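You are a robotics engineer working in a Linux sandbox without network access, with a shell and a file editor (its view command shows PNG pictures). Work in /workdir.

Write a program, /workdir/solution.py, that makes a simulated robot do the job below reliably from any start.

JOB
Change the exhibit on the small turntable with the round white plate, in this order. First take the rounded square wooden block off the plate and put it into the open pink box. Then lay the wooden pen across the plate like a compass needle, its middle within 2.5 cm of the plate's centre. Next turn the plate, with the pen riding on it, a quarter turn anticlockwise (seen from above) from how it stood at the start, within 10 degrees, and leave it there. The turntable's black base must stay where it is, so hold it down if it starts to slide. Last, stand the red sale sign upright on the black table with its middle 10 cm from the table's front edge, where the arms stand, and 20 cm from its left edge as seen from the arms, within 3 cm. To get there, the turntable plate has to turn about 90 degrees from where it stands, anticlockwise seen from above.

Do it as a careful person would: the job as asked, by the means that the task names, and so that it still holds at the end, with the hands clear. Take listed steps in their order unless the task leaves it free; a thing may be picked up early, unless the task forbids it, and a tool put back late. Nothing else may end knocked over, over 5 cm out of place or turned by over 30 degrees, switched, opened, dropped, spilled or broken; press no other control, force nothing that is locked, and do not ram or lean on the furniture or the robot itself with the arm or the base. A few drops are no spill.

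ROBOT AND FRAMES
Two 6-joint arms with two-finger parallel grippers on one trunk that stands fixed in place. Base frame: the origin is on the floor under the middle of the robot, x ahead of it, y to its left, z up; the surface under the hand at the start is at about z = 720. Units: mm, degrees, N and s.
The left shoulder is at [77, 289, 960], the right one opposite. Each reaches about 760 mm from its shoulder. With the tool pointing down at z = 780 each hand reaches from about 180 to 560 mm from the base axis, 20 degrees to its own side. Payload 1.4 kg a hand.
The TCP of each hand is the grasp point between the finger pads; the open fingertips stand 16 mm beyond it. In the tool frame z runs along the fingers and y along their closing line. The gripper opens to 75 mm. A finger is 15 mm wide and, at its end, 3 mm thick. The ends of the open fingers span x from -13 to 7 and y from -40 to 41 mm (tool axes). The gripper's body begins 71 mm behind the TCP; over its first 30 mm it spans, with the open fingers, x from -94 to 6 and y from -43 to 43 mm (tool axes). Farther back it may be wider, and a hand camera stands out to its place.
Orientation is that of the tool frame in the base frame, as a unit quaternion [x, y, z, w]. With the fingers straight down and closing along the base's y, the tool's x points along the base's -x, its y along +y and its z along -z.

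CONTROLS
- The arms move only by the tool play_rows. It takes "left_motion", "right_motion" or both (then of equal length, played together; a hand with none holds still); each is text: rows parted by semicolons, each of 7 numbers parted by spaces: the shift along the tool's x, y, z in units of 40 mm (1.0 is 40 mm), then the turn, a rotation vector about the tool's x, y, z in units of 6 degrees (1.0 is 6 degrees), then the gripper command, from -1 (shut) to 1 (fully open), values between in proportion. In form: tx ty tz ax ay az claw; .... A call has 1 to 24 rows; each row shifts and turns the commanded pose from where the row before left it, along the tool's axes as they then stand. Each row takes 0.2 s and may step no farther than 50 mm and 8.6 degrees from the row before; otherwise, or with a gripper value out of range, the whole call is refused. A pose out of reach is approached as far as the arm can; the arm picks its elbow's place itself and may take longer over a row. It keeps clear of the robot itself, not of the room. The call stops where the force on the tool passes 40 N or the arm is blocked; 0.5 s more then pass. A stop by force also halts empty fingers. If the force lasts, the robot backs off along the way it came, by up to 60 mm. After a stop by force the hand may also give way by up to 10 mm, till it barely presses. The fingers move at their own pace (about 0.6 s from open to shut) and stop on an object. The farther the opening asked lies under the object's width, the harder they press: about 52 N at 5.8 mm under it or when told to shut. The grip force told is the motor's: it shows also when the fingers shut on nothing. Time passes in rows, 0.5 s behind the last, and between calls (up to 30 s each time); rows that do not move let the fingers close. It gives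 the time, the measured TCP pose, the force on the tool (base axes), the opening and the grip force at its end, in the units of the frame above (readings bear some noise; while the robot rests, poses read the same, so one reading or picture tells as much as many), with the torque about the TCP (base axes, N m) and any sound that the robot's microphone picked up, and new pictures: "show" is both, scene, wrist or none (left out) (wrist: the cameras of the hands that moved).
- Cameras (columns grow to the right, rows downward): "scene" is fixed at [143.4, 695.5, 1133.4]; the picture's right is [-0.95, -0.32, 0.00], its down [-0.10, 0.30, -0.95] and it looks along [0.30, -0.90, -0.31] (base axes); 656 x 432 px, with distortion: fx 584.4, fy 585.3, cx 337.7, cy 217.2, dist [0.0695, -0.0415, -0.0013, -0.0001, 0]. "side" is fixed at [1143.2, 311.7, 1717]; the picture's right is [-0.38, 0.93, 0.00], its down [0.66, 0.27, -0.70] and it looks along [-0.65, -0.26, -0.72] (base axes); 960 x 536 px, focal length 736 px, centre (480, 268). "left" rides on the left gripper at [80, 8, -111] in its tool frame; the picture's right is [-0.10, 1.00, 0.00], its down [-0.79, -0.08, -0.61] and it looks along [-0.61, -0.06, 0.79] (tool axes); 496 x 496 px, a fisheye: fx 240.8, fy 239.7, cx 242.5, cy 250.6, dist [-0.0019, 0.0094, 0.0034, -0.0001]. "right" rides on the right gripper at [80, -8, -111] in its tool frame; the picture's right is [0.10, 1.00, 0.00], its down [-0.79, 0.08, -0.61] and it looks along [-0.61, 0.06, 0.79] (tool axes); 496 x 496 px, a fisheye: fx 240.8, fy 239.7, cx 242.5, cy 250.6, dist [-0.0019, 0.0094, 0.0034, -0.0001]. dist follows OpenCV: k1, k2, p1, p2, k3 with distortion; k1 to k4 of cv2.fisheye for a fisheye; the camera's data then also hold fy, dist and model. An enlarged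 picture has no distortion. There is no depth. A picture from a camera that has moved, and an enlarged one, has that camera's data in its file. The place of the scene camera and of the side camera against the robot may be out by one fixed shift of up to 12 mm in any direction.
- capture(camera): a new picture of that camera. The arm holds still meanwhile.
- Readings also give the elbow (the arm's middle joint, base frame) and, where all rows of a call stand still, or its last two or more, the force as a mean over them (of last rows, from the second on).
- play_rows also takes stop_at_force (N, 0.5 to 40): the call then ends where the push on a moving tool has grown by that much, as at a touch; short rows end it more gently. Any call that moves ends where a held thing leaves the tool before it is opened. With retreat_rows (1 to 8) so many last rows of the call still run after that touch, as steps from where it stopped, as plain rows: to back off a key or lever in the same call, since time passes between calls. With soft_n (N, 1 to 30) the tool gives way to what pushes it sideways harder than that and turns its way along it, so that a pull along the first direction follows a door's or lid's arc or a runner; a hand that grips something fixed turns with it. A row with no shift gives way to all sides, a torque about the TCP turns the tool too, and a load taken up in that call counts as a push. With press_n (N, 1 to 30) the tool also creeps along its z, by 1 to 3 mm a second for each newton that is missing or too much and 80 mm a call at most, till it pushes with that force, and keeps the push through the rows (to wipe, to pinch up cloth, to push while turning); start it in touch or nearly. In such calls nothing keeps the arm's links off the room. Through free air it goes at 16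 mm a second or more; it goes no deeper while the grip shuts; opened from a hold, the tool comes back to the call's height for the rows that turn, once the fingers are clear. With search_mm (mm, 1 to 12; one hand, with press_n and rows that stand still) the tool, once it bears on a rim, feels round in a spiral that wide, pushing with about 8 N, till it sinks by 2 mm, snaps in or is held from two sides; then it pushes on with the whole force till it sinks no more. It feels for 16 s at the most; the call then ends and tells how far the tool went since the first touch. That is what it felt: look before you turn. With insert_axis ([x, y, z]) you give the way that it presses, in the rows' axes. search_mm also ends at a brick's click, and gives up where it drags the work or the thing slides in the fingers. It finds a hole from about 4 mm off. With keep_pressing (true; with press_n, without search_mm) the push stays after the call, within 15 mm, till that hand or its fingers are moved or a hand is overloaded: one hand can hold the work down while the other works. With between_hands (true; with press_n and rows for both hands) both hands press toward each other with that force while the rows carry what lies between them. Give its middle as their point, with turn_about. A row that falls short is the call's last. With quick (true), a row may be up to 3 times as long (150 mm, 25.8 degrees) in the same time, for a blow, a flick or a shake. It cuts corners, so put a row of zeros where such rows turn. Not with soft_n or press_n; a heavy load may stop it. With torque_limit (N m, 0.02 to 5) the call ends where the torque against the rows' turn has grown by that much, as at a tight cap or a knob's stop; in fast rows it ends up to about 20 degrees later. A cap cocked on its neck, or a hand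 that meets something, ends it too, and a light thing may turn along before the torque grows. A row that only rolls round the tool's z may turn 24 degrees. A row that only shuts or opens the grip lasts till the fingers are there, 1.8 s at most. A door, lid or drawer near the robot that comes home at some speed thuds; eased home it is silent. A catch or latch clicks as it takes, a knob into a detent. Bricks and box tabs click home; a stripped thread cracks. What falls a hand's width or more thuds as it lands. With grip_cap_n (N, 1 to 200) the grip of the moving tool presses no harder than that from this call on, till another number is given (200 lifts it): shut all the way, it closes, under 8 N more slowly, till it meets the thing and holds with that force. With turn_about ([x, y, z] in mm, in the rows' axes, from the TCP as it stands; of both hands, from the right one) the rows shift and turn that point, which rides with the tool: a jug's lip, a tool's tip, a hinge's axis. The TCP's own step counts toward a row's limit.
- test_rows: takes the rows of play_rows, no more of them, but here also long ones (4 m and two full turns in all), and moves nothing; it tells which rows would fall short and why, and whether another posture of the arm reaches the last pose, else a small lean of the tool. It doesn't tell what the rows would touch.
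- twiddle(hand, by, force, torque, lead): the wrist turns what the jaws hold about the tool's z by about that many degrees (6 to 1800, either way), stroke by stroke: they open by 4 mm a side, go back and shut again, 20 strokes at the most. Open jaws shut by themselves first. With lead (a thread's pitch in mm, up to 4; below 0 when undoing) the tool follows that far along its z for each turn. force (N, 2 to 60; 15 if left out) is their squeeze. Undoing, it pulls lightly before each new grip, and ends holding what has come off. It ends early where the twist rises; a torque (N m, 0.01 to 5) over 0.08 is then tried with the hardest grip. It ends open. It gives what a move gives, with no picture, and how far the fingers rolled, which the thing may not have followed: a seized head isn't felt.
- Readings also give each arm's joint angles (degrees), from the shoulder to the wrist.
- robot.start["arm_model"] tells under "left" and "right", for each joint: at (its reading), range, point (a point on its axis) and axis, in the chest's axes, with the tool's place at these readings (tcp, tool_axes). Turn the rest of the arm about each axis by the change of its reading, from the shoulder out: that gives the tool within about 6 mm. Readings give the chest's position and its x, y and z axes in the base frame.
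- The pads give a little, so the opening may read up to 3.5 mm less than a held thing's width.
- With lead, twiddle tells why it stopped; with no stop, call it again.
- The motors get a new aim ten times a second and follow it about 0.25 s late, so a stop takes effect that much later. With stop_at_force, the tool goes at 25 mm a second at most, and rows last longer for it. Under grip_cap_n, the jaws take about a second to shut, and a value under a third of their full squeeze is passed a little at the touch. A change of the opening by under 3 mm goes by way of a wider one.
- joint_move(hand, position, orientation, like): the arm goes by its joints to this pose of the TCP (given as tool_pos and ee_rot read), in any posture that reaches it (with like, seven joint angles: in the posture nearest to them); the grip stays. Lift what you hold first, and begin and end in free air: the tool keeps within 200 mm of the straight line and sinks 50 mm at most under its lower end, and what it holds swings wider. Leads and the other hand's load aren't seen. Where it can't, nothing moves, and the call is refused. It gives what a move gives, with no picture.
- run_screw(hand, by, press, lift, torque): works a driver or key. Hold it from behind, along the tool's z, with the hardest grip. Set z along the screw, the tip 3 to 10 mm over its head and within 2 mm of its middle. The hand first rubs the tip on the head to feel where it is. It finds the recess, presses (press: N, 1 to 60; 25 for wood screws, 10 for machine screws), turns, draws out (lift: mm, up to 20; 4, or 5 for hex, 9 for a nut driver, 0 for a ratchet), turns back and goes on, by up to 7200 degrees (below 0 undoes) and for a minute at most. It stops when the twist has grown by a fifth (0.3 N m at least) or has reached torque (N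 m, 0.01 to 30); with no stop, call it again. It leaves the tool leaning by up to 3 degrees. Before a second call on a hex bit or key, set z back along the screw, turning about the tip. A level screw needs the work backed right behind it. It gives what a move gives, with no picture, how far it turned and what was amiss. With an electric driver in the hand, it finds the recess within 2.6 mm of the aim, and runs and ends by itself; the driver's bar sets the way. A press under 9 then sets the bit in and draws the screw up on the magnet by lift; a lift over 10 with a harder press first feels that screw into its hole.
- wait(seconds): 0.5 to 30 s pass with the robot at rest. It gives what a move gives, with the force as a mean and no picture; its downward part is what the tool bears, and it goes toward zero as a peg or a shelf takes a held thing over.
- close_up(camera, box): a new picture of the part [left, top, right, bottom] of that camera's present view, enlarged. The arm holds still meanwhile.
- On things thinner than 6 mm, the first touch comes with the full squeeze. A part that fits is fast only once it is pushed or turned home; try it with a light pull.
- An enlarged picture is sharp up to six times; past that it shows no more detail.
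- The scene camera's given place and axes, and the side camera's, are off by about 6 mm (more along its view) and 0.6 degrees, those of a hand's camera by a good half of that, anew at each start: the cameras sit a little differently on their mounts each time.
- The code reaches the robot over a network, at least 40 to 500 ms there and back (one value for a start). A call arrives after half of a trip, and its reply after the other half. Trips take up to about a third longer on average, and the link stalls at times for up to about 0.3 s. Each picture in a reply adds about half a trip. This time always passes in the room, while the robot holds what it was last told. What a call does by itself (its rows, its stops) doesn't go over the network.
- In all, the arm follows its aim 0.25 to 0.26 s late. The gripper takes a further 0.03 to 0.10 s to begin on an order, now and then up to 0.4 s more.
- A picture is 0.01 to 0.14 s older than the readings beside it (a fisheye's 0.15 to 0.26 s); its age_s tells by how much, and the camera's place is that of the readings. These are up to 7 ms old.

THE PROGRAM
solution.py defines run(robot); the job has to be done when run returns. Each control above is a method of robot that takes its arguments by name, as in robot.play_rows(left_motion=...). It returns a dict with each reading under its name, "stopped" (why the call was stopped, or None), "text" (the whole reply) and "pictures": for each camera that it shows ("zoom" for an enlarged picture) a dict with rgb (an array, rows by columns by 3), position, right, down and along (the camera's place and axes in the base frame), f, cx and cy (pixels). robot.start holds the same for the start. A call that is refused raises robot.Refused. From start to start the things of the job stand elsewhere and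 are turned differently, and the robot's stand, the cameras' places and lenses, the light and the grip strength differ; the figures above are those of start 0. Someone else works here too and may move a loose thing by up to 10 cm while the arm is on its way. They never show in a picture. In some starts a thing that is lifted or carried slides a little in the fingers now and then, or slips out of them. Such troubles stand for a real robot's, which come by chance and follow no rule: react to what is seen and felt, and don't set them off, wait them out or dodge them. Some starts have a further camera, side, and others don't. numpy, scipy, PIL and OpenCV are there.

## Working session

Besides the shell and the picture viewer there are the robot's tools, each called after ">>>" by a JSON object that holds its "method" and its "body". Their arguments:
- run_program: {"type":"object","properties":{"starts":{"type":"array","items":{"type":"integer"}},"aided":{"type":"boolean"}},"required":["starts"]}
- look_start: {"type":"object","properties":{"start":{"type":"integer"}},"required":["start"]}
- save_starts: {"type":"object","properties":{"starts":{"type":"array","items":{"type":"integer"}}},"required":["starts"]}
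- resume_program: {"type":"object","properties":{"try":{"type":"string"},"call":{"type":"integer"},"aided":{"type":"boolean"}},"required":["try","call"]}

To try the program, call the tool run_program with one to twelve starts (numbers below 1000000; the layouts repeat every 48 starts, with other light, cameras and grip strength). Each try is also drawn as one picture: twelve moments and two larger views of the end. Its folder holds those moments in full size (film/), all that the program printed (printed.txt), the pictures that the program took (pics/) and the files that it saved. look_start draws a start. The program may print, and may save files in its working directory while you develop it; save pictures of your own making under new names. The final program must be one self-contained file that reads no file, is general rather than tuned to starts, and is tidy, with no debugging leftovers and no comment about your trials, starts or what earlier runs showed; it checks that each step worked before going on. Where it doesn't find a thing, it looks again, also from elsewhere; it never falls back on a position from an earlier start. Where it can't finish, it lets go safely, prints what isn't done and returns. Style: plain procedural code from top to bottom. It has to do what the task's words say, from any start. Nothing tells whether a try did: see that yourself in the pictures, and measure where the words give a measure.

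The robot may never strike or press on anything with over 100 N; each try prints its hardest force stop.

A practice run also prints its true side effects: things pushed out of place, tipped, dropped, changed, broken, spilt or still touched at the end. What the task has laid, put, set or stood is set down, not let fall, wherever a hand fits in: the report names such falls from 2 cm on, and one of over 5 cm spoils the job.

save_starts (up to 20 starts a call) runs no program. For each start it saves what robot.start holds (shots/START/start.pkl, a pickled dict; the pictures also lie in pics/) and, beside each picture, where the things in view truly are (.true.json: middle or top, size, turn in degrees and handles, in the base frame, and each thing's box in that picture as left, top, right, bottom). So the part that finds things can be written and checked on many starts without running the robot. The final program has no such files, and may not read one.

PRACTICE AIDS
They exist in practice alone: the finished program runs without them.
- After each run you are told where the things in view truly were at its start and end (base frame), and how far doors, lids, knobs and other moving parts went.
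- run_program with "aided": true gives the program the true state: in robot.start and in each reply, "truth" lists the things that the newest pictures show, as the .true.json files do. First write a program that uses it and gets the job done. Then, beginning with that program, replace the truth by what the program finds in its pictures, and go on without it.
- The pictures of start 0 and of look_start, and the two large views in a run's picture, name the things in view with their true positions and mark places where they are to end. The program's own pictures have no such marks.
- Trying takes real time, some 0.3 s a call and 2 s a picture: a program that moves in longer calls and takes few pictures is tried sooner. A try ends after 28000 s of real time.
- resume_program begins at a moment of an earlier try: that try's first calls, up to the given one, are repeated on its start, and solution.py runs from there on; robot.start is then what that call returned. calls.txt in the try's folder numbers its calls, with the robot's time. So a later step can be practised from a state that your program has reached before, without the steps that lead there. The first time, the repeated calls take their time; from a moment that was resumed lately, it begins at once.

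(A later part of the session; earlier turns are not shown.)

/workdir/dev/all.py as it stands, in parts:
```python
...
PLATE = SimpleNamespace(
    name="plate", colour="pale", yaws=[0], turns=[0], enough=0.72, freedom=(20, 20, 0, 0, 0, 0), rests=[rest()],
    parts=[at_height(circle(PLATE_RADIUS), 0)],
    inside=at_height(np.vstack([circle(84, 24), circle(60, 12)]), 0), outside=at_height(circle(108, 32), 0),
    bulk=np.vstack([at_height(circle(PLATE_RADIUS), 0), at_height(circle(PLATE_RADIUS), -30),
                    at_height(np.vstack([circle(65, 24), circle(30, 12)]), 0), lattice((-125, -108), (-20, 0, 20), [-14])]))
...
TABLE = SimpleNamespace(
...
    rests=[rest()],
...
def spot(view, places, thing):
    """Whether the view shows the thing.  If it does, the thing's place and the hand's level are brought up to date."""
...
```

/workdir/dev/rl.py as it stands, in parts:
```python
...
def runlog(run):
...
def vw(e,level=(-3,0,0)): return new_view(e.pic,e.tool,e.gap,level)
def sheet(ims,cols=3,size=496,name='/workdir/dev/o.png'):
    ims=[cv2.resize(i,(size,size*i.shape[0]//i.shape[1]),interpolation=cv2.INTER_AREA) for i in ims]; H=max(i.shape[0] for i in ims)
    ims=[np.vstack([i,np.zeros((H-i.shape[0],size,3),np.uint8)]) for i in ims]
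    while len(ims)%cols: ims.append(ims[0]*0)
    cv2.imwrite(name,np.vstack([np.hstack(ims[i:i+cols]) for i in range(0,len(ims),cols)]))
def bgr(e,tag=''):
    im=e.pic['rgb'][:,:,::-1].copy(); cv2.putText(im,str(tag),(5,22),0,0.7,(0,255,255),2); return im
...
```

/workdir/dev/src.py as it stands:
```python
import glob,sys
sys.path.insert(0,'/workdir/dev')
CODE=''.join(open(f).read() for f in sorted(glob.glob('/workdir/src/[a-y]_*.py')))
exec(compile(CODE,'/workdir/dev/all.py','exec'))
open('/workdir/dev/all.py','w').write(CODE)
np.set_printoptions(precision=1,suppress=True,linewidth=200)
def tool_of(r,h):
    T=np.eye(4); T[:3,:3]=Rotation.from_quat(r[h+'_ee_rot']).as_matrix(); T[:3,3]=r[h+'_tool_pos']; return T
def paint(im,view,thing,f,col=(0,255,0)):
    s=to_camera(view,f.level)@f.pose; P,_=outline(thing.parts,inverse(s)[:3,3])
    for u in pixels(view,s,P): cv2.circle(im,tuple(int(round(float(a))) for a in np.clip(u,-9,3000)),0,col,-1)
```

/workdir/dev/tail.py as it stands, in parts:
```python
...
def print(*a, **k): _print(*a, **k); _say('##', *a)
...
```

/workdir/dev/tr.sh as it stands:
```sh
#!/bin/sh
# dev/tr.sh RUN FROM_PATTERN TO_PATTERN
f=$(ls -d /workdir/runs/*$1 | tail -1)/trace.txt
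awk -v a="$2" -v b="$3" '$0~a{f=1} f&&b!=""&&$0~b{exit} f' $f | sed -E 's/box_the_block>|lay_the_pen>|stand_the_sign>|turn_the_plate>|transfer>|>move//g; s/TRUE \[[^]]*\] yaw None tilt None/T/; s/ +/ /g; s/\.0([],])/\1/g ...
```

```bash
cd /workdir && python dev/score.py 016; dev/tr.sh 016_start46 'stand_the_sign' '' | head -42 | cut -c1-250; echo; dev/tr.sh 016_start26 'stand_the_sign' '' | head -44 | cut -c1-250
```

```text
016_start0 | b2 p1 s1 | no box@22 q0.00
016_start26 | b1 p1 | table@5 q0.84 off236 | no box@36 q0.00 | no block@47 q0.62
016_start31 | b1 p0 s0 | no box@22 q0.00
016_start39 | b2 p0 s1 | no box@20 q0.00
016_start40 | b2 p1 s1 | no box@22 q0.03
016_start41 | b1 p0 s2 | no box@20 q0.02
016_start42 | b1 p1 s1 | no box@22 q0.06
016_start43 | b2 p1 s2 | no box@34 q0.40
016_start44 | b2 p1 s2 | no box@21 q0.03 | plate@33 q0.92 off35
016_start45 | b1 p7 s1 | no box@35 q0.00
016_start46 | b3 p0 | no table@5 q0.58 | no table@7 q0.33 | no table@8 q0.31 | no table@10 q0.60 | no table@12 q0.44 | no table@14 q0.70 | no table@16 q0.59 | no table@18 q0.35 | no table@20 q0.38 | no table@22 q0.62 | no table@24 q0.51 | no table@26 q0.56 | table@28 q0.84 off252 | no box@44 q0.04
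016_start47 | b4 p0 s1 | no box@23 q0.00
104 L; plate q0.97 at [429.5 -4.7 762. ] T 88.9; sign q0.99 at [637.4 212.2 720. ] yaw 93 tilt 0 TRUE [648, 206, 805] yaw -90.0 tilt 0 ; level [-1.8 0.7 -1. ]
## setback: the left arm has no clear way
107-107 l clear_hands>let_go 1 [414 11 968] y-40 p25 err [ 0.6 -0.9 1.2] 0.3 gap 75.0 F [ 1 1 -2]
108-108 l clear_hands>park>travel 2 [320 310 980] y0 p15 err [-3. -0.1 0.6] 0.5 gap 75.0 F [-1 -1 -1]
109 L; plate q0.92 at [448. 5.9 762. ] T 88.9; sign q0.95 at [653.2 219.8 720. ] yaw 93 tilt 0 TRUE [648, 206, 805] yaw -90.0 tilt 0 ; level [ 0.3 -0. -1.2]
110-110 l pick_up>advance 7 [446 299 947] y-34 p44 err [-0.6 -1. -1.2] 0.3 gap 75.0 F [-4 -1 -2]
111 L; plate q0.89 at [443.1 -2.2 762. ] T 88.9; sign q0.99 at [653.9 207.4 720. ] yaw 93 tilt 0 TRUE [648, 206, 805] yaw -90.0 tilt 0 ; level [ 2.4 1.1 -2.8]
112-112 l pick_up>advance 8 [595 273 912] y-72 p70 err [-103.3 15.5 24.7] 31.4 gap 75.0 F [2 1 1]
## setback: the left arm was stopped: stopped in row 4 (left hand): the arm was blocked; the commanded pose is now the measured one
113-113 l clear_hands>park>travel 1 [320 310 980] y0 p15 err [-1.3 -1. 0.6] 0.6 gap 75.0 F [ 1 1 -2]
114 L; plate q0.95 at [447.1 4.8 762. ] T 88.9; sign q0.76 at [656. 217.2 720. ] yaw 92 tilt 0 TRUE [648, 206, 805] yaw -90.0 tilt 0 ; level [ 2.7 0.1 -1.1]
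115-115 l pick_up>advance 7 [449 298 946] y-34 p43 err [-0.6 0.7 0. ] 0.5 gap 75.0 F [-2 -1 1]
116 L; plate q0.89 at [443.6 -2.5 762. ] T 88.9; sign q0.99 at [654.3 207.4 720. ] yaw 92 tilt 0 TRUE [648, 206, 805] yaw -90.0 tilt 0 ; level [ 2.9 1.1 -2.8]
117-117 l pick_up>advance 8 [596 275 905] y-73 p75 err [-109.7 13.2 32.4] 35.6 gap 75.0 F [2 0 1]
## setback: the left arm was stopped: stopped in row 6 (left hand): the arm was blocked; the commanded pose is now the measured one
118-118 l clear_hands>park>travel 1 [320 310 980] y0 p15 err [ 0. -0.8 0.1] 0.4 gap 75.0 F [ 0 1 -3]
119 L; plate q0.95 at [447.6 4.6 762. ] T 88.9; sign q0.78 at [656.9 217.5 720. ] yaw 92 tilt 0 TRUE [648, 206, 805] yaw -90.0 tilt 0 ; level [ 2.7 0. -1.2]
120-121 l pick_up>advance 7 [455 296 951] y-32 p38 err [ 0.9 -0.2 -0.2] 0.6 gap 75.0 F [-3 -1 -1]
122 L; plate q0.92 at [443.4 -4.7 762. ] T 88.9; sign q0.98 at [654.4 204.7 720. ] yaw 92 tilt 0 TRUE [648, 206, 805] yaw -90.0 tilt 0 ; level [ 2.6 1. -2.6]
123-123 l pick_up>advance 8 [596 272 905] y-73 p75 err [-70.4 3.8 28.8] 25.8 gap 75.0 F [0 0 1]
## setback: the left arm was stopped: stopped in row 10 (left hand): the arm was blocked; the commanded pose is now the measured one
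124-124 l clear_hands>park>travel 1 [320 310 980] y0 p15 err [-0.3 1.7 -0.7] 0.2 gap 75.0 F [1 1 0]
125 L; plate q0.95 at [447.4 4.6 762. ] T 88.9; sign q0.78 at [656.5 217.5 720. ] yaw 92 tilt 0 TRUE [648, 206, 805] yaw -90.0 tilt 0 ; level [ 2.7 0. -1.2]
126-127 l pick_up>advance 7 [455 298 951] y-32 p38 err [-1.2 0. -0.6] 0.4 gap 75.0 F [-4 -2 -1]
128 L; plate q0.93 at [444.6 -2.9 762. ] T 88.9; sign q0.99 at [654.5 208.1 720. ] yaw 93 tilt 0 TRUE [648, 206, 805] yaw -90.0 tilt 0 ; level [ 2.8 1. -2.6]
129-129 l pick_up>advance 8 [596 276 905] y-72 p75 err [-92.3 14.1 31. ] 34.6 gap 75.0 F [0 0 1]
## setback: the left arm was stopped: stopped in row 7 (left hand): the arm was blocked; the commanded pose is now the measured one
130-130 l clear_hands>park>travel 1 [320 310 980] y0 p15 err [-1.5 0.9 -0.7] 0.7 gap 75.0 F [4 1 2]
## not done: stand the sign, check the exhibit


103 L; plate q0.93 at [431. -98.6 762. ] T 89.0; sign q0.99 at [641.1 -57.7 720. ] yaw 92 tilt 0 TRUE [641, -66, 805] yaw -90.0 tilt 0 ; level [ 0.2 1.1 -1.3]
104-104 l take_over>park>travel 2 [320 310 980] y0 p15 err [0. 0.9 0.1] 0.4 gap 0.0 F [-2 -1 -2]
106-106 r pick_up>advance 7 [ 425 -236 949] y33 p41 err [-0.8 -1.5 -0.8] 0.4 gap 74.9 F [-4 0 -2]
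107 L; plate q0.92 at [ 428.7 -101.9 762. ] T 89.0; sign q0.97 at [639.3 -58.7 720. ] yaw 91 tilt 0 TRUE [641, -66, 805] yaw -90.0 tilt 0 ; level [-2.8 0.9 4.6]
108-109 r pick_up>advance 7 [ 538 -159 926] y64 p58 err [-2.4 -0.6 -3. ] 0.3 gap 74.9 F [1 0 2]
110 L; plate q0.89 at [432.9 -98.5 762. ] T 89.0; sign q0.98 at [643.4 -55.6 720. ] yaw 91 tilt 0 TRUE [641, -66, 805] yaw -90.0 tilt 0 ; level [-7.8 0.6 4.9]
111-112 r pick_up>advance 4 [ 589 -121 918] y76 p65 err [-0.1 -0.3 -1.6] 0.3 gap 74.9 F [ 0 -1 1]
113 L; plate q0.80 at [431.8 -97.8 762. ] T 89.0; sign q0.98 at [641.3 -52.4 720. ] yaw 91 tilt 0 TRUE [641, -66, 805] yaw -90.0 tilt 0 ; level [-10.1 0.5 5. ]
114-115 r pick_up 2 [ 633 -111 889] y76 p65 err [-1.2 0.5 -3.2] 0.7 gap 74.9 F [5 0 1]
116-116 r pick_up 1 [645 -63 856] y76 p65 err [-0.2 1.2 1.9] 0.1 gap 74.9 F [-10 -1 1]
117-117 r pick_up 1 [639 -61 856] y76 p65 err [ 0.8 -0.3 -4.6] 0.4 gap 5.9 F [13 1 -2]
119-120 r pick_up 1 [640 -62 873] y75 p65 err [2.5 0.3 5.7] 0.7 gap 5.6 F [-3 0 -4]
121 L; held q0.67/0.93 [645.2 -49.8 752.1] yaw 75 tilt 1 change [ 0.3 0.5 4.4 -0. 0. -0. ] TRUE ([643, -64, 832], -106, 0); plate q0.38 NOT FOUND T 89.0; level [-10.1 0.5 5. ]
## setback: the right arm has no clear way
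122-122 r clear_hands>let_go>lower 1 [642 -61 874] y75 p65 err [-1.2 0.3 0.2] 0.3 gap 5.6 F [ 2 0 -1]
123-123 r clear_hands>let_go>lower 1 [642 -61 869] y75 p65 err [-0.1 -1.6 -1. ] 0.4 gap 5.6 F [0 1 0]
124-124 r clear_hands>let_go>lower 1 [642 -61 863] y75 p65 err [-0.9 1. -2.4] 0.3 gap 5.6 F [1 0 0]
125-125 r clear_hands>let_go>lower 1 [642 -61 855] y75 p65 err [-1. -1.5 -0.8] 0.6 gap 5.6 F [-3 0 0]
126-126 r clear_hands>let_go>lower 1 [642 -61 850] y75 p65 err [1.7 1.6 2.5] 0.5 gap 5.6 F [-1 0 0]
127-127 r clear_hands>let_go>lower 1 [642 -61 847] y75 p65 err [ 2.1 -0.9 3.3] 0.8 gap 5.6 F [-2 0 1]
128-128 r clear_hands>let_go>lower 1 [642 -61 845] y75 p65 err [1.2 2. 4.7] 0.7 gap 5.6 F [-4 -1 0]
129-129 r clear_hands>let_go>lower 1 [642 -61 845] y75 p65 err [2. 0.4 4.5] 0.7 gap 5.6 F [-1 0 1]
131-131 r clear_hands>let_go 1 [640 -70 922] y76 p65 err [-0.3 2.1 -1.1] 0.5 gap 74.9 F [-1 0 -3]
132-132 r clear_hands>park>travel 2 [ 320 -310 980] y0 p15 err [ 0.7 -1. 1.3] 0.6 gap 74.9 F [2 1 2]
133 L; plate q0.93 at [442.7 -88.3 762. ] T 89.0; sign q0.99 at [655.5 -44.1 720. ] yaw 77 tilt 0 TRUE [646, -61, 805] yaw -105.0 tilt 0 ; level [ 2.7 0.9 -0.6]
134-135 r pick_up>advance 7 [ 422 -222 955] y29 p36 err [ 0.7 0.5 -0.2] 0.1 gap 74.9 F [ 0 -1 -2]
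136 L; plate q0.89 at [430.3 -99.3 762. ] T 89.0; sign q0.99 at [646.3 -51.9 720. ] yaw 77 tilt 0 TRUE [646, -61, 805] yaw -105.0 tilt 0 ; level [-6.8 1.1 4.3]
137-138 r pick_up>advance 7 [ 518 -135 922] y67 p63 err [3.7 0.6 2.8] 1.0 gap 74.9 F [ 0 -1 2]
139 L; plate q0.89 at [433.7 -91.2 762. ] T 89.0; sign q0.99 at [647.6 -48.3 720. ] yaw 75 tilt 0 TRUE [646, -61, 805] yaw -105.0 tilt 0 ; level [-10.6 0.5 5.3]
140-141 r pick_up>advance 3 [ 546 -101 918] y75 p65 err [ 0.5 0.2 -0.2] 0.4 gap 74.9 F [-5 -1 0]
142 L; plate q0.96 at [431. -91.9 762. ] T 89.0; sign q0.98 at [646.1 -47.3 720. ] yaw 75 tilt 0 TRUE [646, -61, 805] yaw -105.0 tilt 0 ; level [-10.8 0.2 5.2]
143-144 r pick_up 2 [ 631 -104 889] y75 p65 err [-0.2 -0.3 -3.2] 0.5 gap 74.9 F [-8 0 0]
145-145 r pick_up 1 [644 -56 856] y75 p65 err [1. 0.4 1.4] 0.3 gap 74.9 F [-7 -1 1]
146-146 r pick_up 1 [644 -56 856] y75 p65 err [ 0.2 0.4 -0.2] 0.3 gap 6.6 F [-4 -1 2]
148-149 r pick_up 1 [644 -56 878] y75 p65 err [ 2.7 -1.3 5.5] 0.6 gap 5.6 F [ 0 0 -5]
150 L; held q0.96/0.96 [648.2 -51.8 747.5] yaw 75 tilt 0 change [-3. 0.2 -0. 0. 0. -0. ] TRUE ([647, -60, 828], -106, 2); plate q0.00 NOT FOUND T 89.0; level [-10.8 0.2 5.2]
## setback: the right arm has no clear way
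151-151 r clear_hands>let_go>lower 1 [647 -57 878] y75 p65 err [-0.8 1. -1.6] 0.2 gap 5.6 F [3 0 0]
152-152 r clear_hands>let_go>lower 1 [647 -57 872] y75 p65 err [-2.2 0.3 -5. ] 0.8 gap 5.6 F [-12 -2 -1]
153-153 r clear_hands>let_go>lower 1 [647 -57 862] y75 p65 err [ 1.1 -0.5 4.1] 0.3 gap 5.6 F [-5 0 0]
154-154 r clear_hands>let_go>lower 1 [647 -57 861] y75 p65 err [0.5 0.9 0. ] 0.2 gap 5.6 F [1 0 0]
155-155 r clear_hands>let_go>lower 1 [647 -57 856] y75 p65 err [ 1. -0.4 3.4] 0.3 gap 5.6 F [-3 0 1]
156-156 r clear_hands>let_go>lower 1 [647 -57 854] y75 p65 err [-0.1 2. 5.2] 0.4 gap 5.6 F [ 0 -1 2]
157-157 r clear_hands>let_go>lower 1 [647 -57 854] y75 p65 err [ 2.1 -1. 4.7] 0.5 gap 5.6 F [ 0 -1 3]
```

```bash
cd /workdir && grep -m14 'table q' runs/016_start46/trace.txt | tail -1; grep -m1 'table q' runs/016_start26/trace.txt; cat > dev/t_x.py <<'E'
exec(open('/workdir/dev/rl.py').read().split("if __name__")[0])
ims=[];ms=[]
for run,n in (('016_start26',5),('016_start46',5),('016_start46',14),('016_start46',28)):
    e=runlog(run)[n]; v=vw(e,(-4,0,0)); places={}
    spot(v,places,PLATE); TABLE.enough=0.3; spot(v,places,TABLE); print(v.quality,places['table'][:3,3])
    im=bgr(e,n); paint(im,v,TABLE,SimpleNamespace(pose=places['table'],level=v.level)); ims.append(im)
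    ms.append(cv2.cvtColor((np.clip(v.colours['table']/2+0.25,0,1)*255).astype(np.uint8),cv2.COLOR_GRAY2BGR))
sheet(ims+ms,4,450)
E
python dev/t_x.py
```

```text
    table q0.84 at [191.5 168.3 720. ] yaw 3 tilt 0
    table q0.84 at [219.7  84.5 720. ] yaw 1 tilt 0
0.8355053670778207 [219.7  84.5 720. ]
0.9899646522110699 [205.  408.5 720. ]
0.7028322472489219 [ 253.8 -296.2  720. ]
0.839172393224362 [193.5 167.6 720. ]
```

View /workdir/dev/o.png

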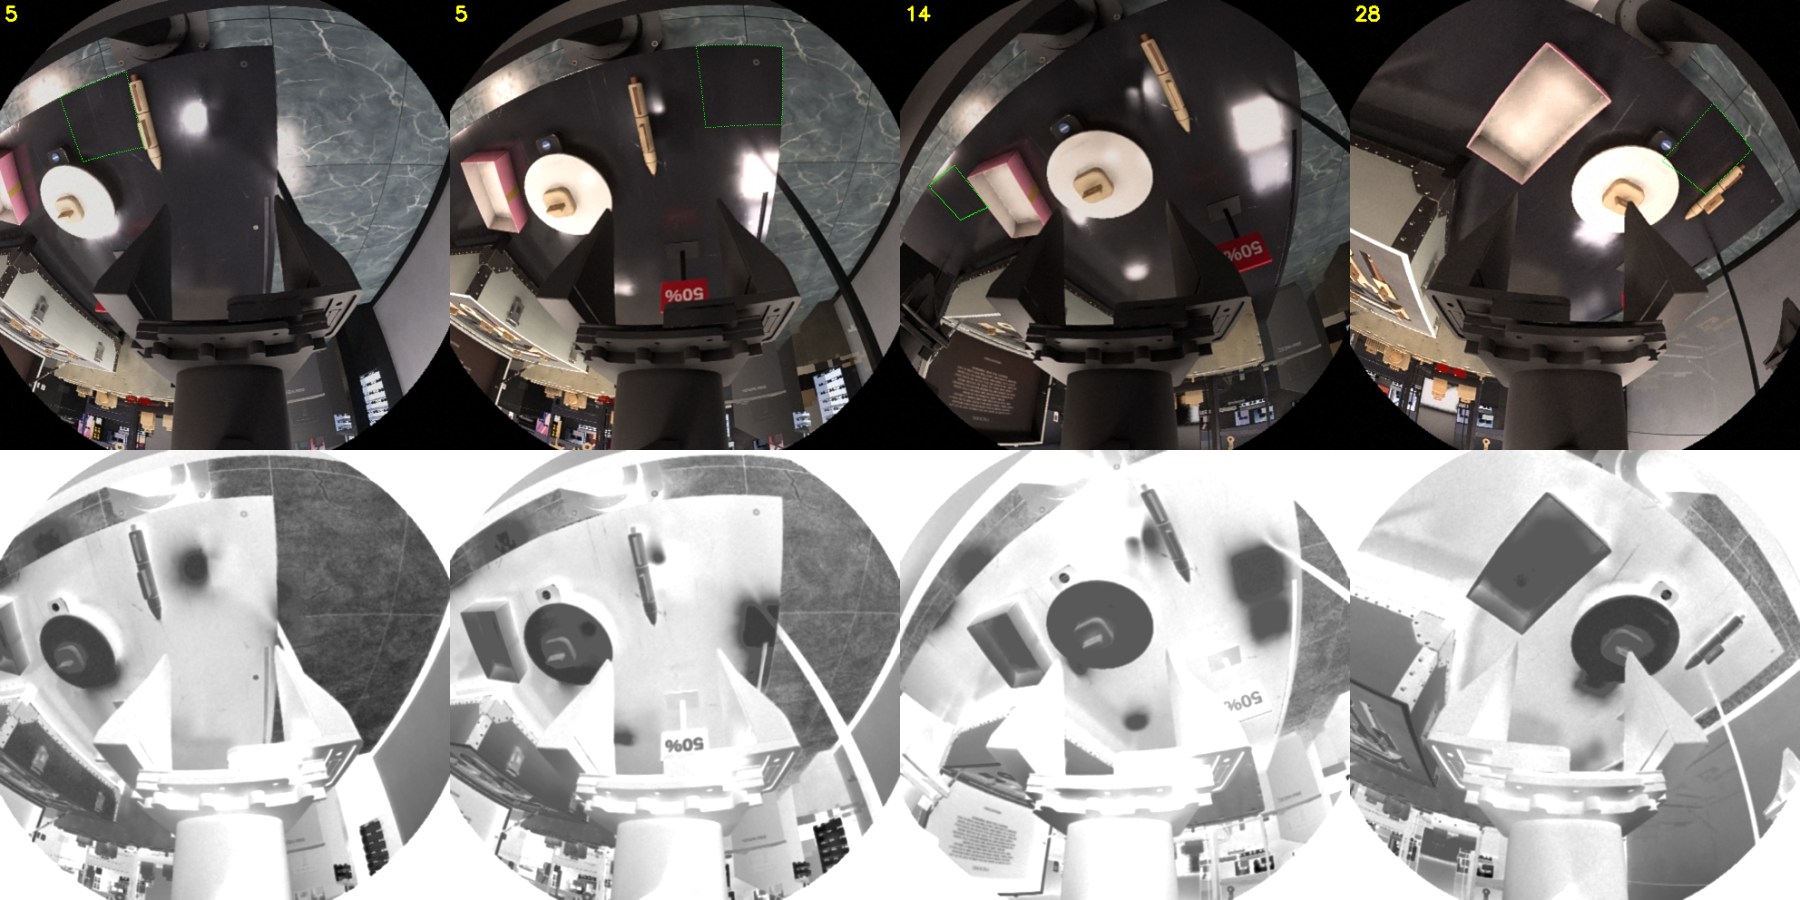

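```bash
cd /workdir && ls && wc -l src/*.py && cat src/a_head.py
```

```text
dev
pics
runs
shots
solution.py
src
start0
  200 src/a_head.py
  249 src/b_see.py
  209 src/c_arm.py
  465 src/d_job.py
 1123 total
"""Change the exhibit on the turntable.

The block goes into the box, the pen onto the plate, the plate is turned a quarter turn and the sign is stood at its
place.  Everything is found with the hand cameras: the known outline of a thing is fitted to the picture, and the same
fit tells how far the hand truly leans and sags, which its readings don't.  Units are mm and degrees; a pose is a
4 x 4 matrix.
"""
from contextlib import suppress
from itertools import product
from types import SimpleNamespace

import cv2
import numpy as np
from scipy.ndimage import gaussian_filter, gaussian_filter1d, grey_closing, grey_dilation, map_coordinates
from scipy.spatial import ConvexHull
from scipy.spatial.transform import Rotation

TABLE_Z = 720.0
PLATE_Z = 762.0
PLATE_RADIUS = 95.5
BOX_FLOOR_Z = 724.0
UP = np.array([0.0, 0.0, 1.0])


class Setback(Exception):
    """Something went otherwise than planned."""


# ---------------------------------------------------------------- poses

def frame(place=(0, 0, 0), yaw=0.0, pitch=0.0, roll=0.0):
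    pose = np.eye(4)
    pose[:3, :3] = Rotation.from_euler("ZYX", [yaw, pitch, roll], degrees=True).as_matrix()
    pose[:3, 3] = place
    return pose


def twist(step):
    """The pose made of a shift and a rotation vector."""
    pose = np.eye(4)
    pose[:3, :3] = cv2.Rodrigues(np.radians(np.array(step[3:], float)))[0]
    pose[:3, 3] = step[:3]
    return pose


def untwist(pose):
    return np.r_[pose[:3, 3], Rotation.from_matrix(pose[:3, :3]).as_rotvec(degrees=True)]


def nudged(pose, step):
    """The pose shifted along, and turned in its place about, the base's axes."""
    moved = twist(step) @ pose
    moved[:3, 3] = pose[:3, 3] + step[:3]
    return moved


def shifted(pose, shift):
    return nudged(pose, np.r_[shift, 0, 0, 0])


def levelled(pose, level):
    """The pose with its height, roll and pitch changed."""
    return nudged(pose, np.r_[0, 0, level, 0])


def inverse(pose):
    return np.linalg.inv(pose)


def carried(pose, points):
    return np.asarray(points, float) @ pose[:3, :3].T + pose[:3, 3]


def unit(vectors):
    return vectors / (np.linalg.norm(vectors, axis=-1, keepdims=True) + 1e-9)


def heading(vector):
    return np.degrees(np.arctan2(vector[1], vector[0]))


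def toward(angle):
    return np.array([np.cos(np.radians(angle)), np.sin(np.radians(angle)), 0.0])


def wrapped(angle, period=360.0):
    return (angle + period / 2) % period - period / 2


def yaw_of(pose):
    return heading(pose[:3, 0])


def tilt_of(pose):
    return np.degrees(np.arccos(np.clip(pose[2, 2], -1, 1)))


def apart(one, other):
    """The distance between two poses, seen from above."""
    return np.linalg.norm(one[:2, 3] - other[:2, 3])


def distance_between(one, other):
    """The distance between two poses, where a degree counts as two mm."""
    step = untwist(inverse(one) @ other)
    return np.linalg.norm(np.r_[step[:3], 2 * step[3:]])


# ---------------------------------------------------------------- shapes

def circle(radius, count=48):
    return radius * np.array([toward(a)[:2] for a in np.arange(count) * 360 / count])


def rounded(length, width, radius):
    return np.vstack([circle(radius, 24) + [i * (length / 2 - radius), j * (width / 2 - radius)]
                      for i in (-1, 1) for j in (-1, 1)])


def at_height(points, z):
    return np.c_[points, np.full(len(points), float(z))]


def lattice(xs, ys, zs):
    return np.array([(x, y, z) for x in xs for y in ys for z in zs], float)


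def round_bar(sections):
    return np.vstack([np.c_[np.full(16, x), circle(radius, 16) + [0, 10.5]] for x, radius in sections])


def rim(length, width):
    xs, ys = np.linspace(-length / 2, length / 2, 15), np.linspace(-width / 2, width / 2, 9)
    return np.vstack([lattice(xs, ys[[0, -1]], [0]), lattice(xs[[0, -1]], ys, [0])])[:, :2]


def rest(pose=np.eye(4), grip=None, width=None):
    """A way that a thing can lie: its pose over its footprint, the point in the footprint's frame where the fingers
    take it, and its width there."""
    return SimpleNamespace(pose=pose, grip=grip, width=width)


def rest_of(thing, pose):
    return max(thing.rests, key=lambda one: one.pose[2, :3] @ pose[2, :3])


def footprint(thing, pose):
    return pose @ inverse(rest_of(thing, pose).pose)


# A thing's frame has its origin in the middle of its foot and x along its length.  "parts" are convex and make up the
# outline in the pictures; "inside" and "outside" are points that show its colour and points that don't; "bulk" is what
# the arms keep away from; "turns" are the ways round that look much alike; "enough" is the quality that a fit needs.
PLATE = SimpleNamespace(
    name="plate", colour="pale", yaws=[0], turns=[0], enough=0.72, freedom=(20, 20, 0, 0, 0, 0), rests=[rest()],
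    parts=[at_height(circle(PLATE_RADIUS), 0)],
    inside=at_height(np.vstack([circle(84, 24), circle(60, 12)]), 0), outside=at_height(circle(108, 32), 0),
    bulk=np.vstack([at_height(circle(PLATE_RADIUS), 0), at_height(circle(PLATE_RADIUS), -30),
                    at_height(np.vstack([circle(65, 24), circle(30, 12)]), 0), lattice((-125, -108), (-20, 0, 20), [-14])]))
BOX = SimpleNamespace(
    name="box", colour="pale", yaws=range(0, 180, 10), turns=[0], enough=0.7, freedom=(20, 20, 0, 0, 0, 12),
    rests=[rest()],
    parts=[lattice((-95.2, 95.2), (-55.2, 55.2), [52])],
    inside=lattice((-80, -40, 0, 40, 80), (-41, 0, 41), [52]),
    outside=np.vstack([lattice((-80, -40, 0, 40, 80), (-64, 64), [52]), lattice((-104, 104), (-40, 0, 40), [52])]),
    bulk=np.vstack([at_height(rim(188, 108), z) for z in (26, 52)]))
BLOCK = SimpleNamespace(
    name="block", colour="wood", yaws=range(0, 90, 10), turns=[0, 90], enough=0.65, freedom=(20, 20, 0, 0, 0, 15),
    rests=[rest(grip=(0, 0, 24.5), width=7)],
    parts=[np.vstack([at_height(rounded(62, 62, 17.5), 0), at_height(rounded(62, 62, 17.5), 16),
                      at_height(rounded(58, 58, 15.5), 18)]),
           lattice((-18, 18), (-3.5, 3.5), (18, 39))],
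    inside=lattice((-20, 0, 20), (-20, 0, 20), [12]), outside=at_height(circle(50, 16), 12),
    bulk=np.vstack([at_height(circle(35, 16), 0), at_height(circle(35, 16), 18), lattice((-18, 0, 18), [0], [39])]))
PEN = SimpleNamespace(
    name="pen", colour="wood", yaws=range(0, 180, 10), turns=[0, 180], enough=0.7, freedom=(20, 20, 0, 0, 0, 12),
    rests=[rest(grip=(3, 0, 26), width=7)]
    + [rest(frame((0, 5 * side, 10.5), roll=103 * side) @ frame((0, 0, -10.5)), (-26, 4 * side, 2), 23) for side in (1, -1)],
    parts=[round_bar([(-79, 10.5), (60, 10.5), (86, 3)]), round_bar([(-92, 6), (-79, 6)]),
           lattice((-13, 33), (-3.5, 3.5), (19, 41))],
    inside=lattice(range(-70, 71, 14), (-4, 4), [14]),
    outside=np.vstack([lattice(range(-70, 71, 28), (-30, 30), [14]), lattice((-104, -114, 102, 112), (-4, 4), [14])]),
    bulk=np.vstack([lattice(range(-90, 91, 12), (-9, 9), (0, 19)), lattice((-13, 2, 18, 33), [0], [41])]))
SIGN = SimpleNamespace(
    name="sign", colour="red", yaws=range(0, 180, 10), turns=[0], enough=0.68, freedom=(20, 20, 0, 0, 0, 15),
    rests=[rest(grip=(0, 0, 136), width=6)],
    parts=[lattice((-50, 50), (-3, 3), (95, 170))],
    inside=np.vstack([lattice((-42, -21, 0, 21, 42), [0], (103, 162)), lattice((-44, 44), [0], (122, 142))]),
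    outside=np.vstack([lattice((-40, -20, 0, 20, 40), [0], (83, 182)), lattice((-62, 62), [0], (105, 132, 160))]),
    bulk=np.vstack([lattice(np.linspace(-50, 50, 9), [0], np.linspace(95, 170, 6)), lattice([0], [0], range(15, 95, 15)),
                    lattice((-40, 0, 40), (-30, 0, 30), [0])]))
# The table's frame is its front left corner, with x pointing away from the arms.  Its bulk is the pane on its left edge.
TABLE = SimpleNamespace(
    name="table", colour="table", yaws=range(-9, 10, 3), turns=[0], enough=0.78, freedom=(20, 20, 0, 0, 0, 6),
    rests=[rest()],
    parts=[lattice((0, 140), (-140, 0), [0])],
    inside=np.vstack([lattice([12], range(-15, -140, -15), [0]), lattice(range(15, 140, 15), [-12], [0])]),
    outside=np.vstack([lattice([-12], range(-15, -140, -15), [0]), lattice(range(15, 140, 15), [12], [0])]),
    bulk=lattice(range(250, 620, 30), [-8], range(40, 540, 30)))
THINGS = (PLATE, BOX, BLOCK, PEN, SIGN, TABLE)
```

```bash
cd /workdir && cat src/b_see.py
```

```text
# ---------------------------------------------------------------- pictures

def finger_points(gap, side):
    """The corners of a finger in the tool frame."""
    inner = gap / 2
    return np.array([(6, inner, 16), (-8, inner + 3, 16), (6, inner + 25, -55), (6, inner, -55),
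                     (-50, inner + 10, -27), (-94, inner, -45), (-94, inner + 15, -58)]) * [1, side, 1]


def woodiness(red, green, blue):
    return np.clip(np.minimum((red - blue) / 2, 1.5 * (green - blue) + 8), 0, np.maximum(3 * (red - green) + 20, 0)) / 25


def new_view(picture, tool, gap, level, white=(1, 1, 1)):
    """A picture of a hand's camera.  level is the hand's true height, roll and pitch less those that it reads, and
    white the camera's colour cast."""
    camera = np.eye(4)
    camera[:3] = np.array([picture[key] for key in ("right", "down", "along", "position")], float).T
    red, green, blue = np.moveaxis(cv2.GaussianBlur(picture["rgb"].astype(np.float32), (0, 0), 0.7), 2, 0)
    lowest, highest = np.minimum(np.minimum(red, green), blue), np.maximum(np.maximum(red, green), blue)
    colours = {
        "pale": np.maximum(2 * lowest - highest, 0) / 150,
        "wood": woodiness(red / white[0], green, blue / white[2]),
        "red": np.maximum(red - np.maximum(green, blue) - np.abs(green - blue + 0.12 * (red - green)) - 4, 0) / 55,
        "deep red": (red - 1.4 * green - 0.2 * blue) / 60,
        "pink": np.minimum(red - green, 3 * (blue - green) + 20) / 30,
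        "table": (np.clip(0.7 - 12 * (green - red - 4) / (green + red + 20), 0, 1)
                  - 0.8 * np.clip(np.log((green + 10) / 70), -1, 1)),
        "grey": green / 100,
        "creases": np.hypot(*np.gradient(np.log(green + blue + 40))) * 25,
    }
    view = SimpleNamespace(picture=picture, tool=tool, mount=inverse(tool) @ camera, colours=colours,
                           level=np.array(level, float), doubt=np.diag([5.0, 3.0, 3.0]) ** 2)
    view.free = np.zeros(red.shape, np.uint8)
    view.free[3:-3, 3:-3] = 1
    if picture.get("model") == "fisheye":
        rows, columns = np.indices(red.shape)
        view.free[np.hypot(columns - picture["cx"], rows - picture["cy"]) > 1.05 * picture["f"]] = 0
    for corners in finger_points(gap, 1), finger_points(gap, -1), lattice((6, -94), (-70, 70), (-58, -100)):
        hide(view, inverse(view.mount), ((corners[:, None] + corners) / 2).reshape(-1, 3))
    return view


def hide(view, seen_as, points):
    """Take the part of the picture that these points span out of account."""
    hull = cv2.convexHull(np.clip(pixels(view, seen_as, points), -5000, 5000).astype(np.int32))
    cv2.fillConvexPoly(view.free, hull, 0)
    cv2.polylines(view.free, [hull], True, 0, int(view.picture["f"] / 16))


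def to_camera(view, level=None):
    return inverse(levelled(view.tool, view.level if level is None else level) @ view.mount)


def pixels(view, seen_as, points):
    """Where points lie in the picture; seen_as takes them into the camera's frame."""
    picture = view.picture
    x, y, z = np.moveaxis(carried(seen_as, points), -1, 0)
    if picture.get("model") == "fisheye":
        off_axis = np.hypot(x, y) + 1e-9
        angle = np.arctan2(off_axis, z)
        scale = angle * np.polyval(np.r_[picture["dist"][::-1], 1], np.minimum(angle, 1.5) ** 2) / off_axis
    else:
        scale = 1 / np.maximum(z, 1e-3)
    return np.stack([picture["f"] * x * scale + picture["cx"],
                     picture.get("fy", picture["f"]) * y * scale + picture["cy"]], axis=-1)


def sampled(image, spots, order=1):
    return map_coordinates(image, [spots[..., 1], spots[..., 0]], order=order, mode="nearest")


def in_sight(view, spots):
    return sampled(view.free, spots, order=0) > 0


def outline(parts, eye):
    """Points round the outline of convex parts as seen from the eye, and the outline's direction at each."""
    along = unit(parts[0].mean(axis=0) - eye)
    side = unit(np.cross(along, (0.31, 0.93, 0.17)))
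    axes = np.array([side, np.cross(along, side)]).T

    def flat(points):
        return (1000 * (points - eye) @ axes / np.maximum((points - eye) @ along, 1)[:, None]).astype(np.float32)

    hulls = [part[cv2.convexHull(flat(part), returnPoints=False)[:, 0]] for part in parts]
    points, directions = [], []
    for hull in hulls:
        edges = np.roll(hull, -1, axis=0) - hull
        lengths = np.linalg.norm(edges, axis=1)
        ends = np.cumsum(lengths)
        marks = np.arange(1.5, ends[-1], max(3.0, ends[-1] / 150))
        edge = np.searchsorted(ends, marks)
        round_it = hull[edge] + edges[edge] * (1 - (ends[edge] - marks) / lengths[edge])[:, None]
        others = [flat(other) for other in hulls if other is not hull]
        bare = [all(cv2.pointPolygonTest(other, (float(u), float(v)), True) < -4 for other in others)
                for u, v in flat(round_it)]
        points.append(round_it[bare])
        directions.append(unit(edges[edge])[bare])
    return np.vstack(points), np.vstack(directions)


def edges_near(view, thing, seen_as, reach):
    """For the outline's points that are in sight: the outward normal in the picture, the nearest place within reach
    where the thing's colour ends, and by how much it drops there."""
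    points, directions = outline(thing.parts, inverse(seen_as)[:3, 3])
    spots = pixels(view, seen_as, points)
    tangents = unit(pixels(view, seen_as, points + directions) - spots)
    normals = np.c_[tangents[:, 1], -tangents[:, 0]]
    real = np.ones(len(points), bool) if thing is not TABLE else np.abs(points[:, :2]).min(axis=1) < 0.1
    usable = real & in_sight(view, spots)
    points, spots, normals = points[usable], spots[usable], normals[usable]
    steps = np.arange(-reach - 3, reach + 3.1, 0.5)
    profiles = sampled(view.colours[thing.colour], spots[:, None] + normals[:, None] * steps[:, None])
    drops = -8 * gaussian_filter1d(profiles, 1.5, axis=1, order=1)
    best = 6 + np.argmax((np.minimum(drops, 0.6 + 0.2 * drops) / (1 + (steps / reach) ** 2))[:, 6:-6], axis=1)
    before, peak, after = (drops[np.arange(len(best)), best + i] for i in (-1, 0, 1))
    offsets = steps[best] + 0.25 * np.clip((before - after) / np.minimum(before - 2 * peak + after, -1e-6), -2, 2)
    return SimpleNamespace(points=points, normals=normals, offsets=offsets, spots=spots + normals * offsets[:, None],
                           drops=peak, share=usable.sum() / max(real.sum(), 1))


def fit(view, thing, pose, freedom, reaches=(14, 10, 7, 5, 3, 3)):
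    """Fit a thing's outline to the picture, together with the hand's level.  freedom is how far the thing may be from
    the pose, along and about its length, its side and the upright."""
    prior = np.zeros((9, 9))
    prior[:6, :6] = np.diag(1 / (np.array(freedom, float) + 1e-3) ** 2)
    prior[6:, 6:] = np.linalg.inv(view.doubt)
    zoom = np.sqrt(view.picture["f"] / 240)

    axes = frame(pose[:3, 3], yaw_of(pose))
    lying = inverse(axes) @ pose

    def seen_as(change):
        return to_camera(view, view.level + change[6:]) @ axes @ twist(change[:6]) @ lying

    change, firmness = np.zeros(9), prior
    for reach in np.round(np.array(reaches) * zoom):
        edges = edges_near(view, thing, seen_as(change), reach)
        clear = edges.drops > 0.2
        if clear.sum() < 8:
            break

        def misses(trial):
            return ((pixels(view, seen_as(trial), edges.points) - edges.spots) * edges.normals).sum(axis=1)[clear]

        miss = misses(change)
        slopes = np.array([misses(change + 0.01 * axis) - miss for axis in np.eye(9)]).T / 0.01
        step = np.zeros(9)
        for tolerance in reach * np.array([1.0, 0.6, 0.4, 0.3]):
            weights = 1 / (1 + ((miss + slopes @ step) / tolerance) ** 2) ** 2 / (2.0 * zoom) ** 2
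            firmness = slopes.T @ (slopes * weights[:, None]) + prior
            step = -np.linalg.solve(firmness, slopes.T @ (weights * miss) + prior @ change)
        change = change + step
    edges = edges_near(view, thing, seen_as(change), np.round(4 * zoom))
    matches = np.clip(edges.drops / 0.3, 0, 1) * np.exp(-(edges.offsets / (2 * zoom)) ** 2)
    quality = matches.sum() / max(len(matches), 20) * min(1, edges.share / (0.9 if thing is TABLE else 0.4)) - 0.005 * change @ prior @ change
    if thing is BOX and len(matches):
        pink = sampled(view.colours["pink"], edges.spots[:, None] + edges.normals[:, None] * np.arange(5)[:, None])
        quality *= min(1, 2 * np.mean(pink.max(axis=1) > 0.5))
    if thing is SIGN:
        inside = pixels(view, seen_as(change), thing.inside)
        quality *= min(1, 3 * np.mean(sampled(view.colours["deep red"], inside) > 0.6))
    return SimpleNamespace(pose=axes @ twist(change[:6]) @ lying, level=view.level + change[6:], quality=quality,
                           doubt=np.linalg.inv(firmness)[6:, 6:] + np.diag([1.5, 0.3, 0.3]) ** 2, share=edges.share)


def ground(places, thing, spots):
    """The height at which the thing would stand at these spots."""
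    heights = np.full(spots.shape[:-1], PLATE_Z if thing is PLATE else TABLE_Z)
    if thing is BLOCK or thing is PEN:
        if "plate" in places:
            heights[np.linalg.norm(spots[..., :2] - places["plate"][:2, 3], axis=-1) < PLATE_RADIUS] = PLATE_Z
        if "box" in places:
            heights[(np.abs(carried(inverse(places["box"]), spots)[..., :2]) < (92, 52)).all(axis=-1)] = BOX_FLOOR_Z
    return heights


def standing(places, thing, pose):
    """The level footprint under a thing."""
    place = footprint(thing, pose)[:3, 3]
    return frame((*place[:2], ground(places, thing, place)), yaw_of(pose))


def likely_poses(view, places, thing, count=3):
    """The upright poses on a coarse grid where the picture looks most like the thing."""
    image = np.clip(view.colours[thing.colour], 0, 1)
    seen_as = to_camera(view)
    grid = np.stack(np.meshgrid(np.arange(176.0, 880, 7), np.arange(-640.0, 640, 7), [0.0]), axis=-1)[:, :, 0]
    grid[..., 2] = ground(places, thing, grid)
    spots = pixels(view, seen_as, grid + thing.inside.mean(axis=0))
    coloured = (sampled(image, spots) > 0.4) & in_sight(view, spots)
    grid = grid[cv2.dilate(coloured.astype(np.uint8), np.ones((9, 9), np.uint8)) > 0]
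    scores = np.zeros((len(grid), len(thing.yaws)))
    for column, yaw in enumerate(thing.yaws):
        for points, sign in (thing.inside, 1), (thing.outside, -1):
            spots = pixels(view, seen_as, grid[:, None] + carried(frame(yaw=yaw), points))
            free = in_sight(view, spots)
            unseen = 0.25 * (~free).sum(axis=1)
            shown = (sampled(image, spots, order=0) * free).sum(axis=1)
            scores[:, column] += sign * (shown + 0.5 * unseen) / (free.sum(axis=1) + unseen)
    poses = []
    while len(poses) < count and len(grid) and scores.max() > 0.25:
        row, column = np.unravel_index(np.argmax(scores), scores.shape)
        poses.append(frame(grid[row], thing.yaws[column]))
        scores[np.linalg.norm(grid - grid[row], axis=1) < 30] = 0
    return poses


def tab_showing(view, thing, found):
    """How plainly the edges of a thing's grip tab show where this fit puts them, from 0 to 1."""
    seen_as = to_camera(view, found.level) @ found.pose
    spots = pixels(view, seen_as, outline(thing.parts[-1:], inverse(seen_as)[:3, 3])[0])
    creases = cv2.dilate(view.colours["creases"], np.ones((3, 3), np.uint8))
    return np.mean(np.where(in_sight(view, spots), np.minimum(sampled(creases, spots), 1), 0.5))


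def spot(view, places, thing):
    """Whether the view shows the thing.  If it does, the thing's place and the hand's level are brought up to date."""
    def fits(poses):
        return [fit(view, thing, pose @ frame(yaw=turn) @ lie.pose, thing.freedom)
                for pose in poses for turn in thing.turns for lie in thing.rests]

    found = fits([standing(places, thing, places[thing.name])] if thing.name in places else [])
    if not any(one.quality > 0.85 for one in found):
        found += fits(likely_poses(view, places, thing))
    if found and max(one.quality for one in found) < 0.95:
        first = standing(places, thing, max(found, key=lambda one: one.quality).pose)
        found += fits([first @ frame((shift, 0, 0)) for shift in ((-12, 0, 12) if thing is PEN or thing is SIGN else [0])])
    if thing is PLATE and "plate" in places:
        for one in found:
            one.quality -= apart(one.pose, places["plate"]) / 500
    view.quality = max([one.quality for one in found] + [0])
    found = [one for one in found if one.quality > thing.enough]
    if not found:
        return False
    best = max(found, key=lambda one: one.quality + (0.5 * tab_showing(view, thing, one) if len(thing.turns) > 1 else 0))
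    places[thing.name], view.level, view.doubt = best.pose, best.level, best.doubt
    return True


def colour_cast(view, places):
    """The colour of the white plate in the picture, against its green."""
    spots = pixels(view, to_camera(view) @ places["plate"], PLATE.inside)
    columns, rows = spots[in_sight(view, spots)].astype(int).T
    colour = np.median(view.picture["rgb"][rows, columns], axis=0)
    return np.clip(colour / colour[1], 0.85, 1.15)
```

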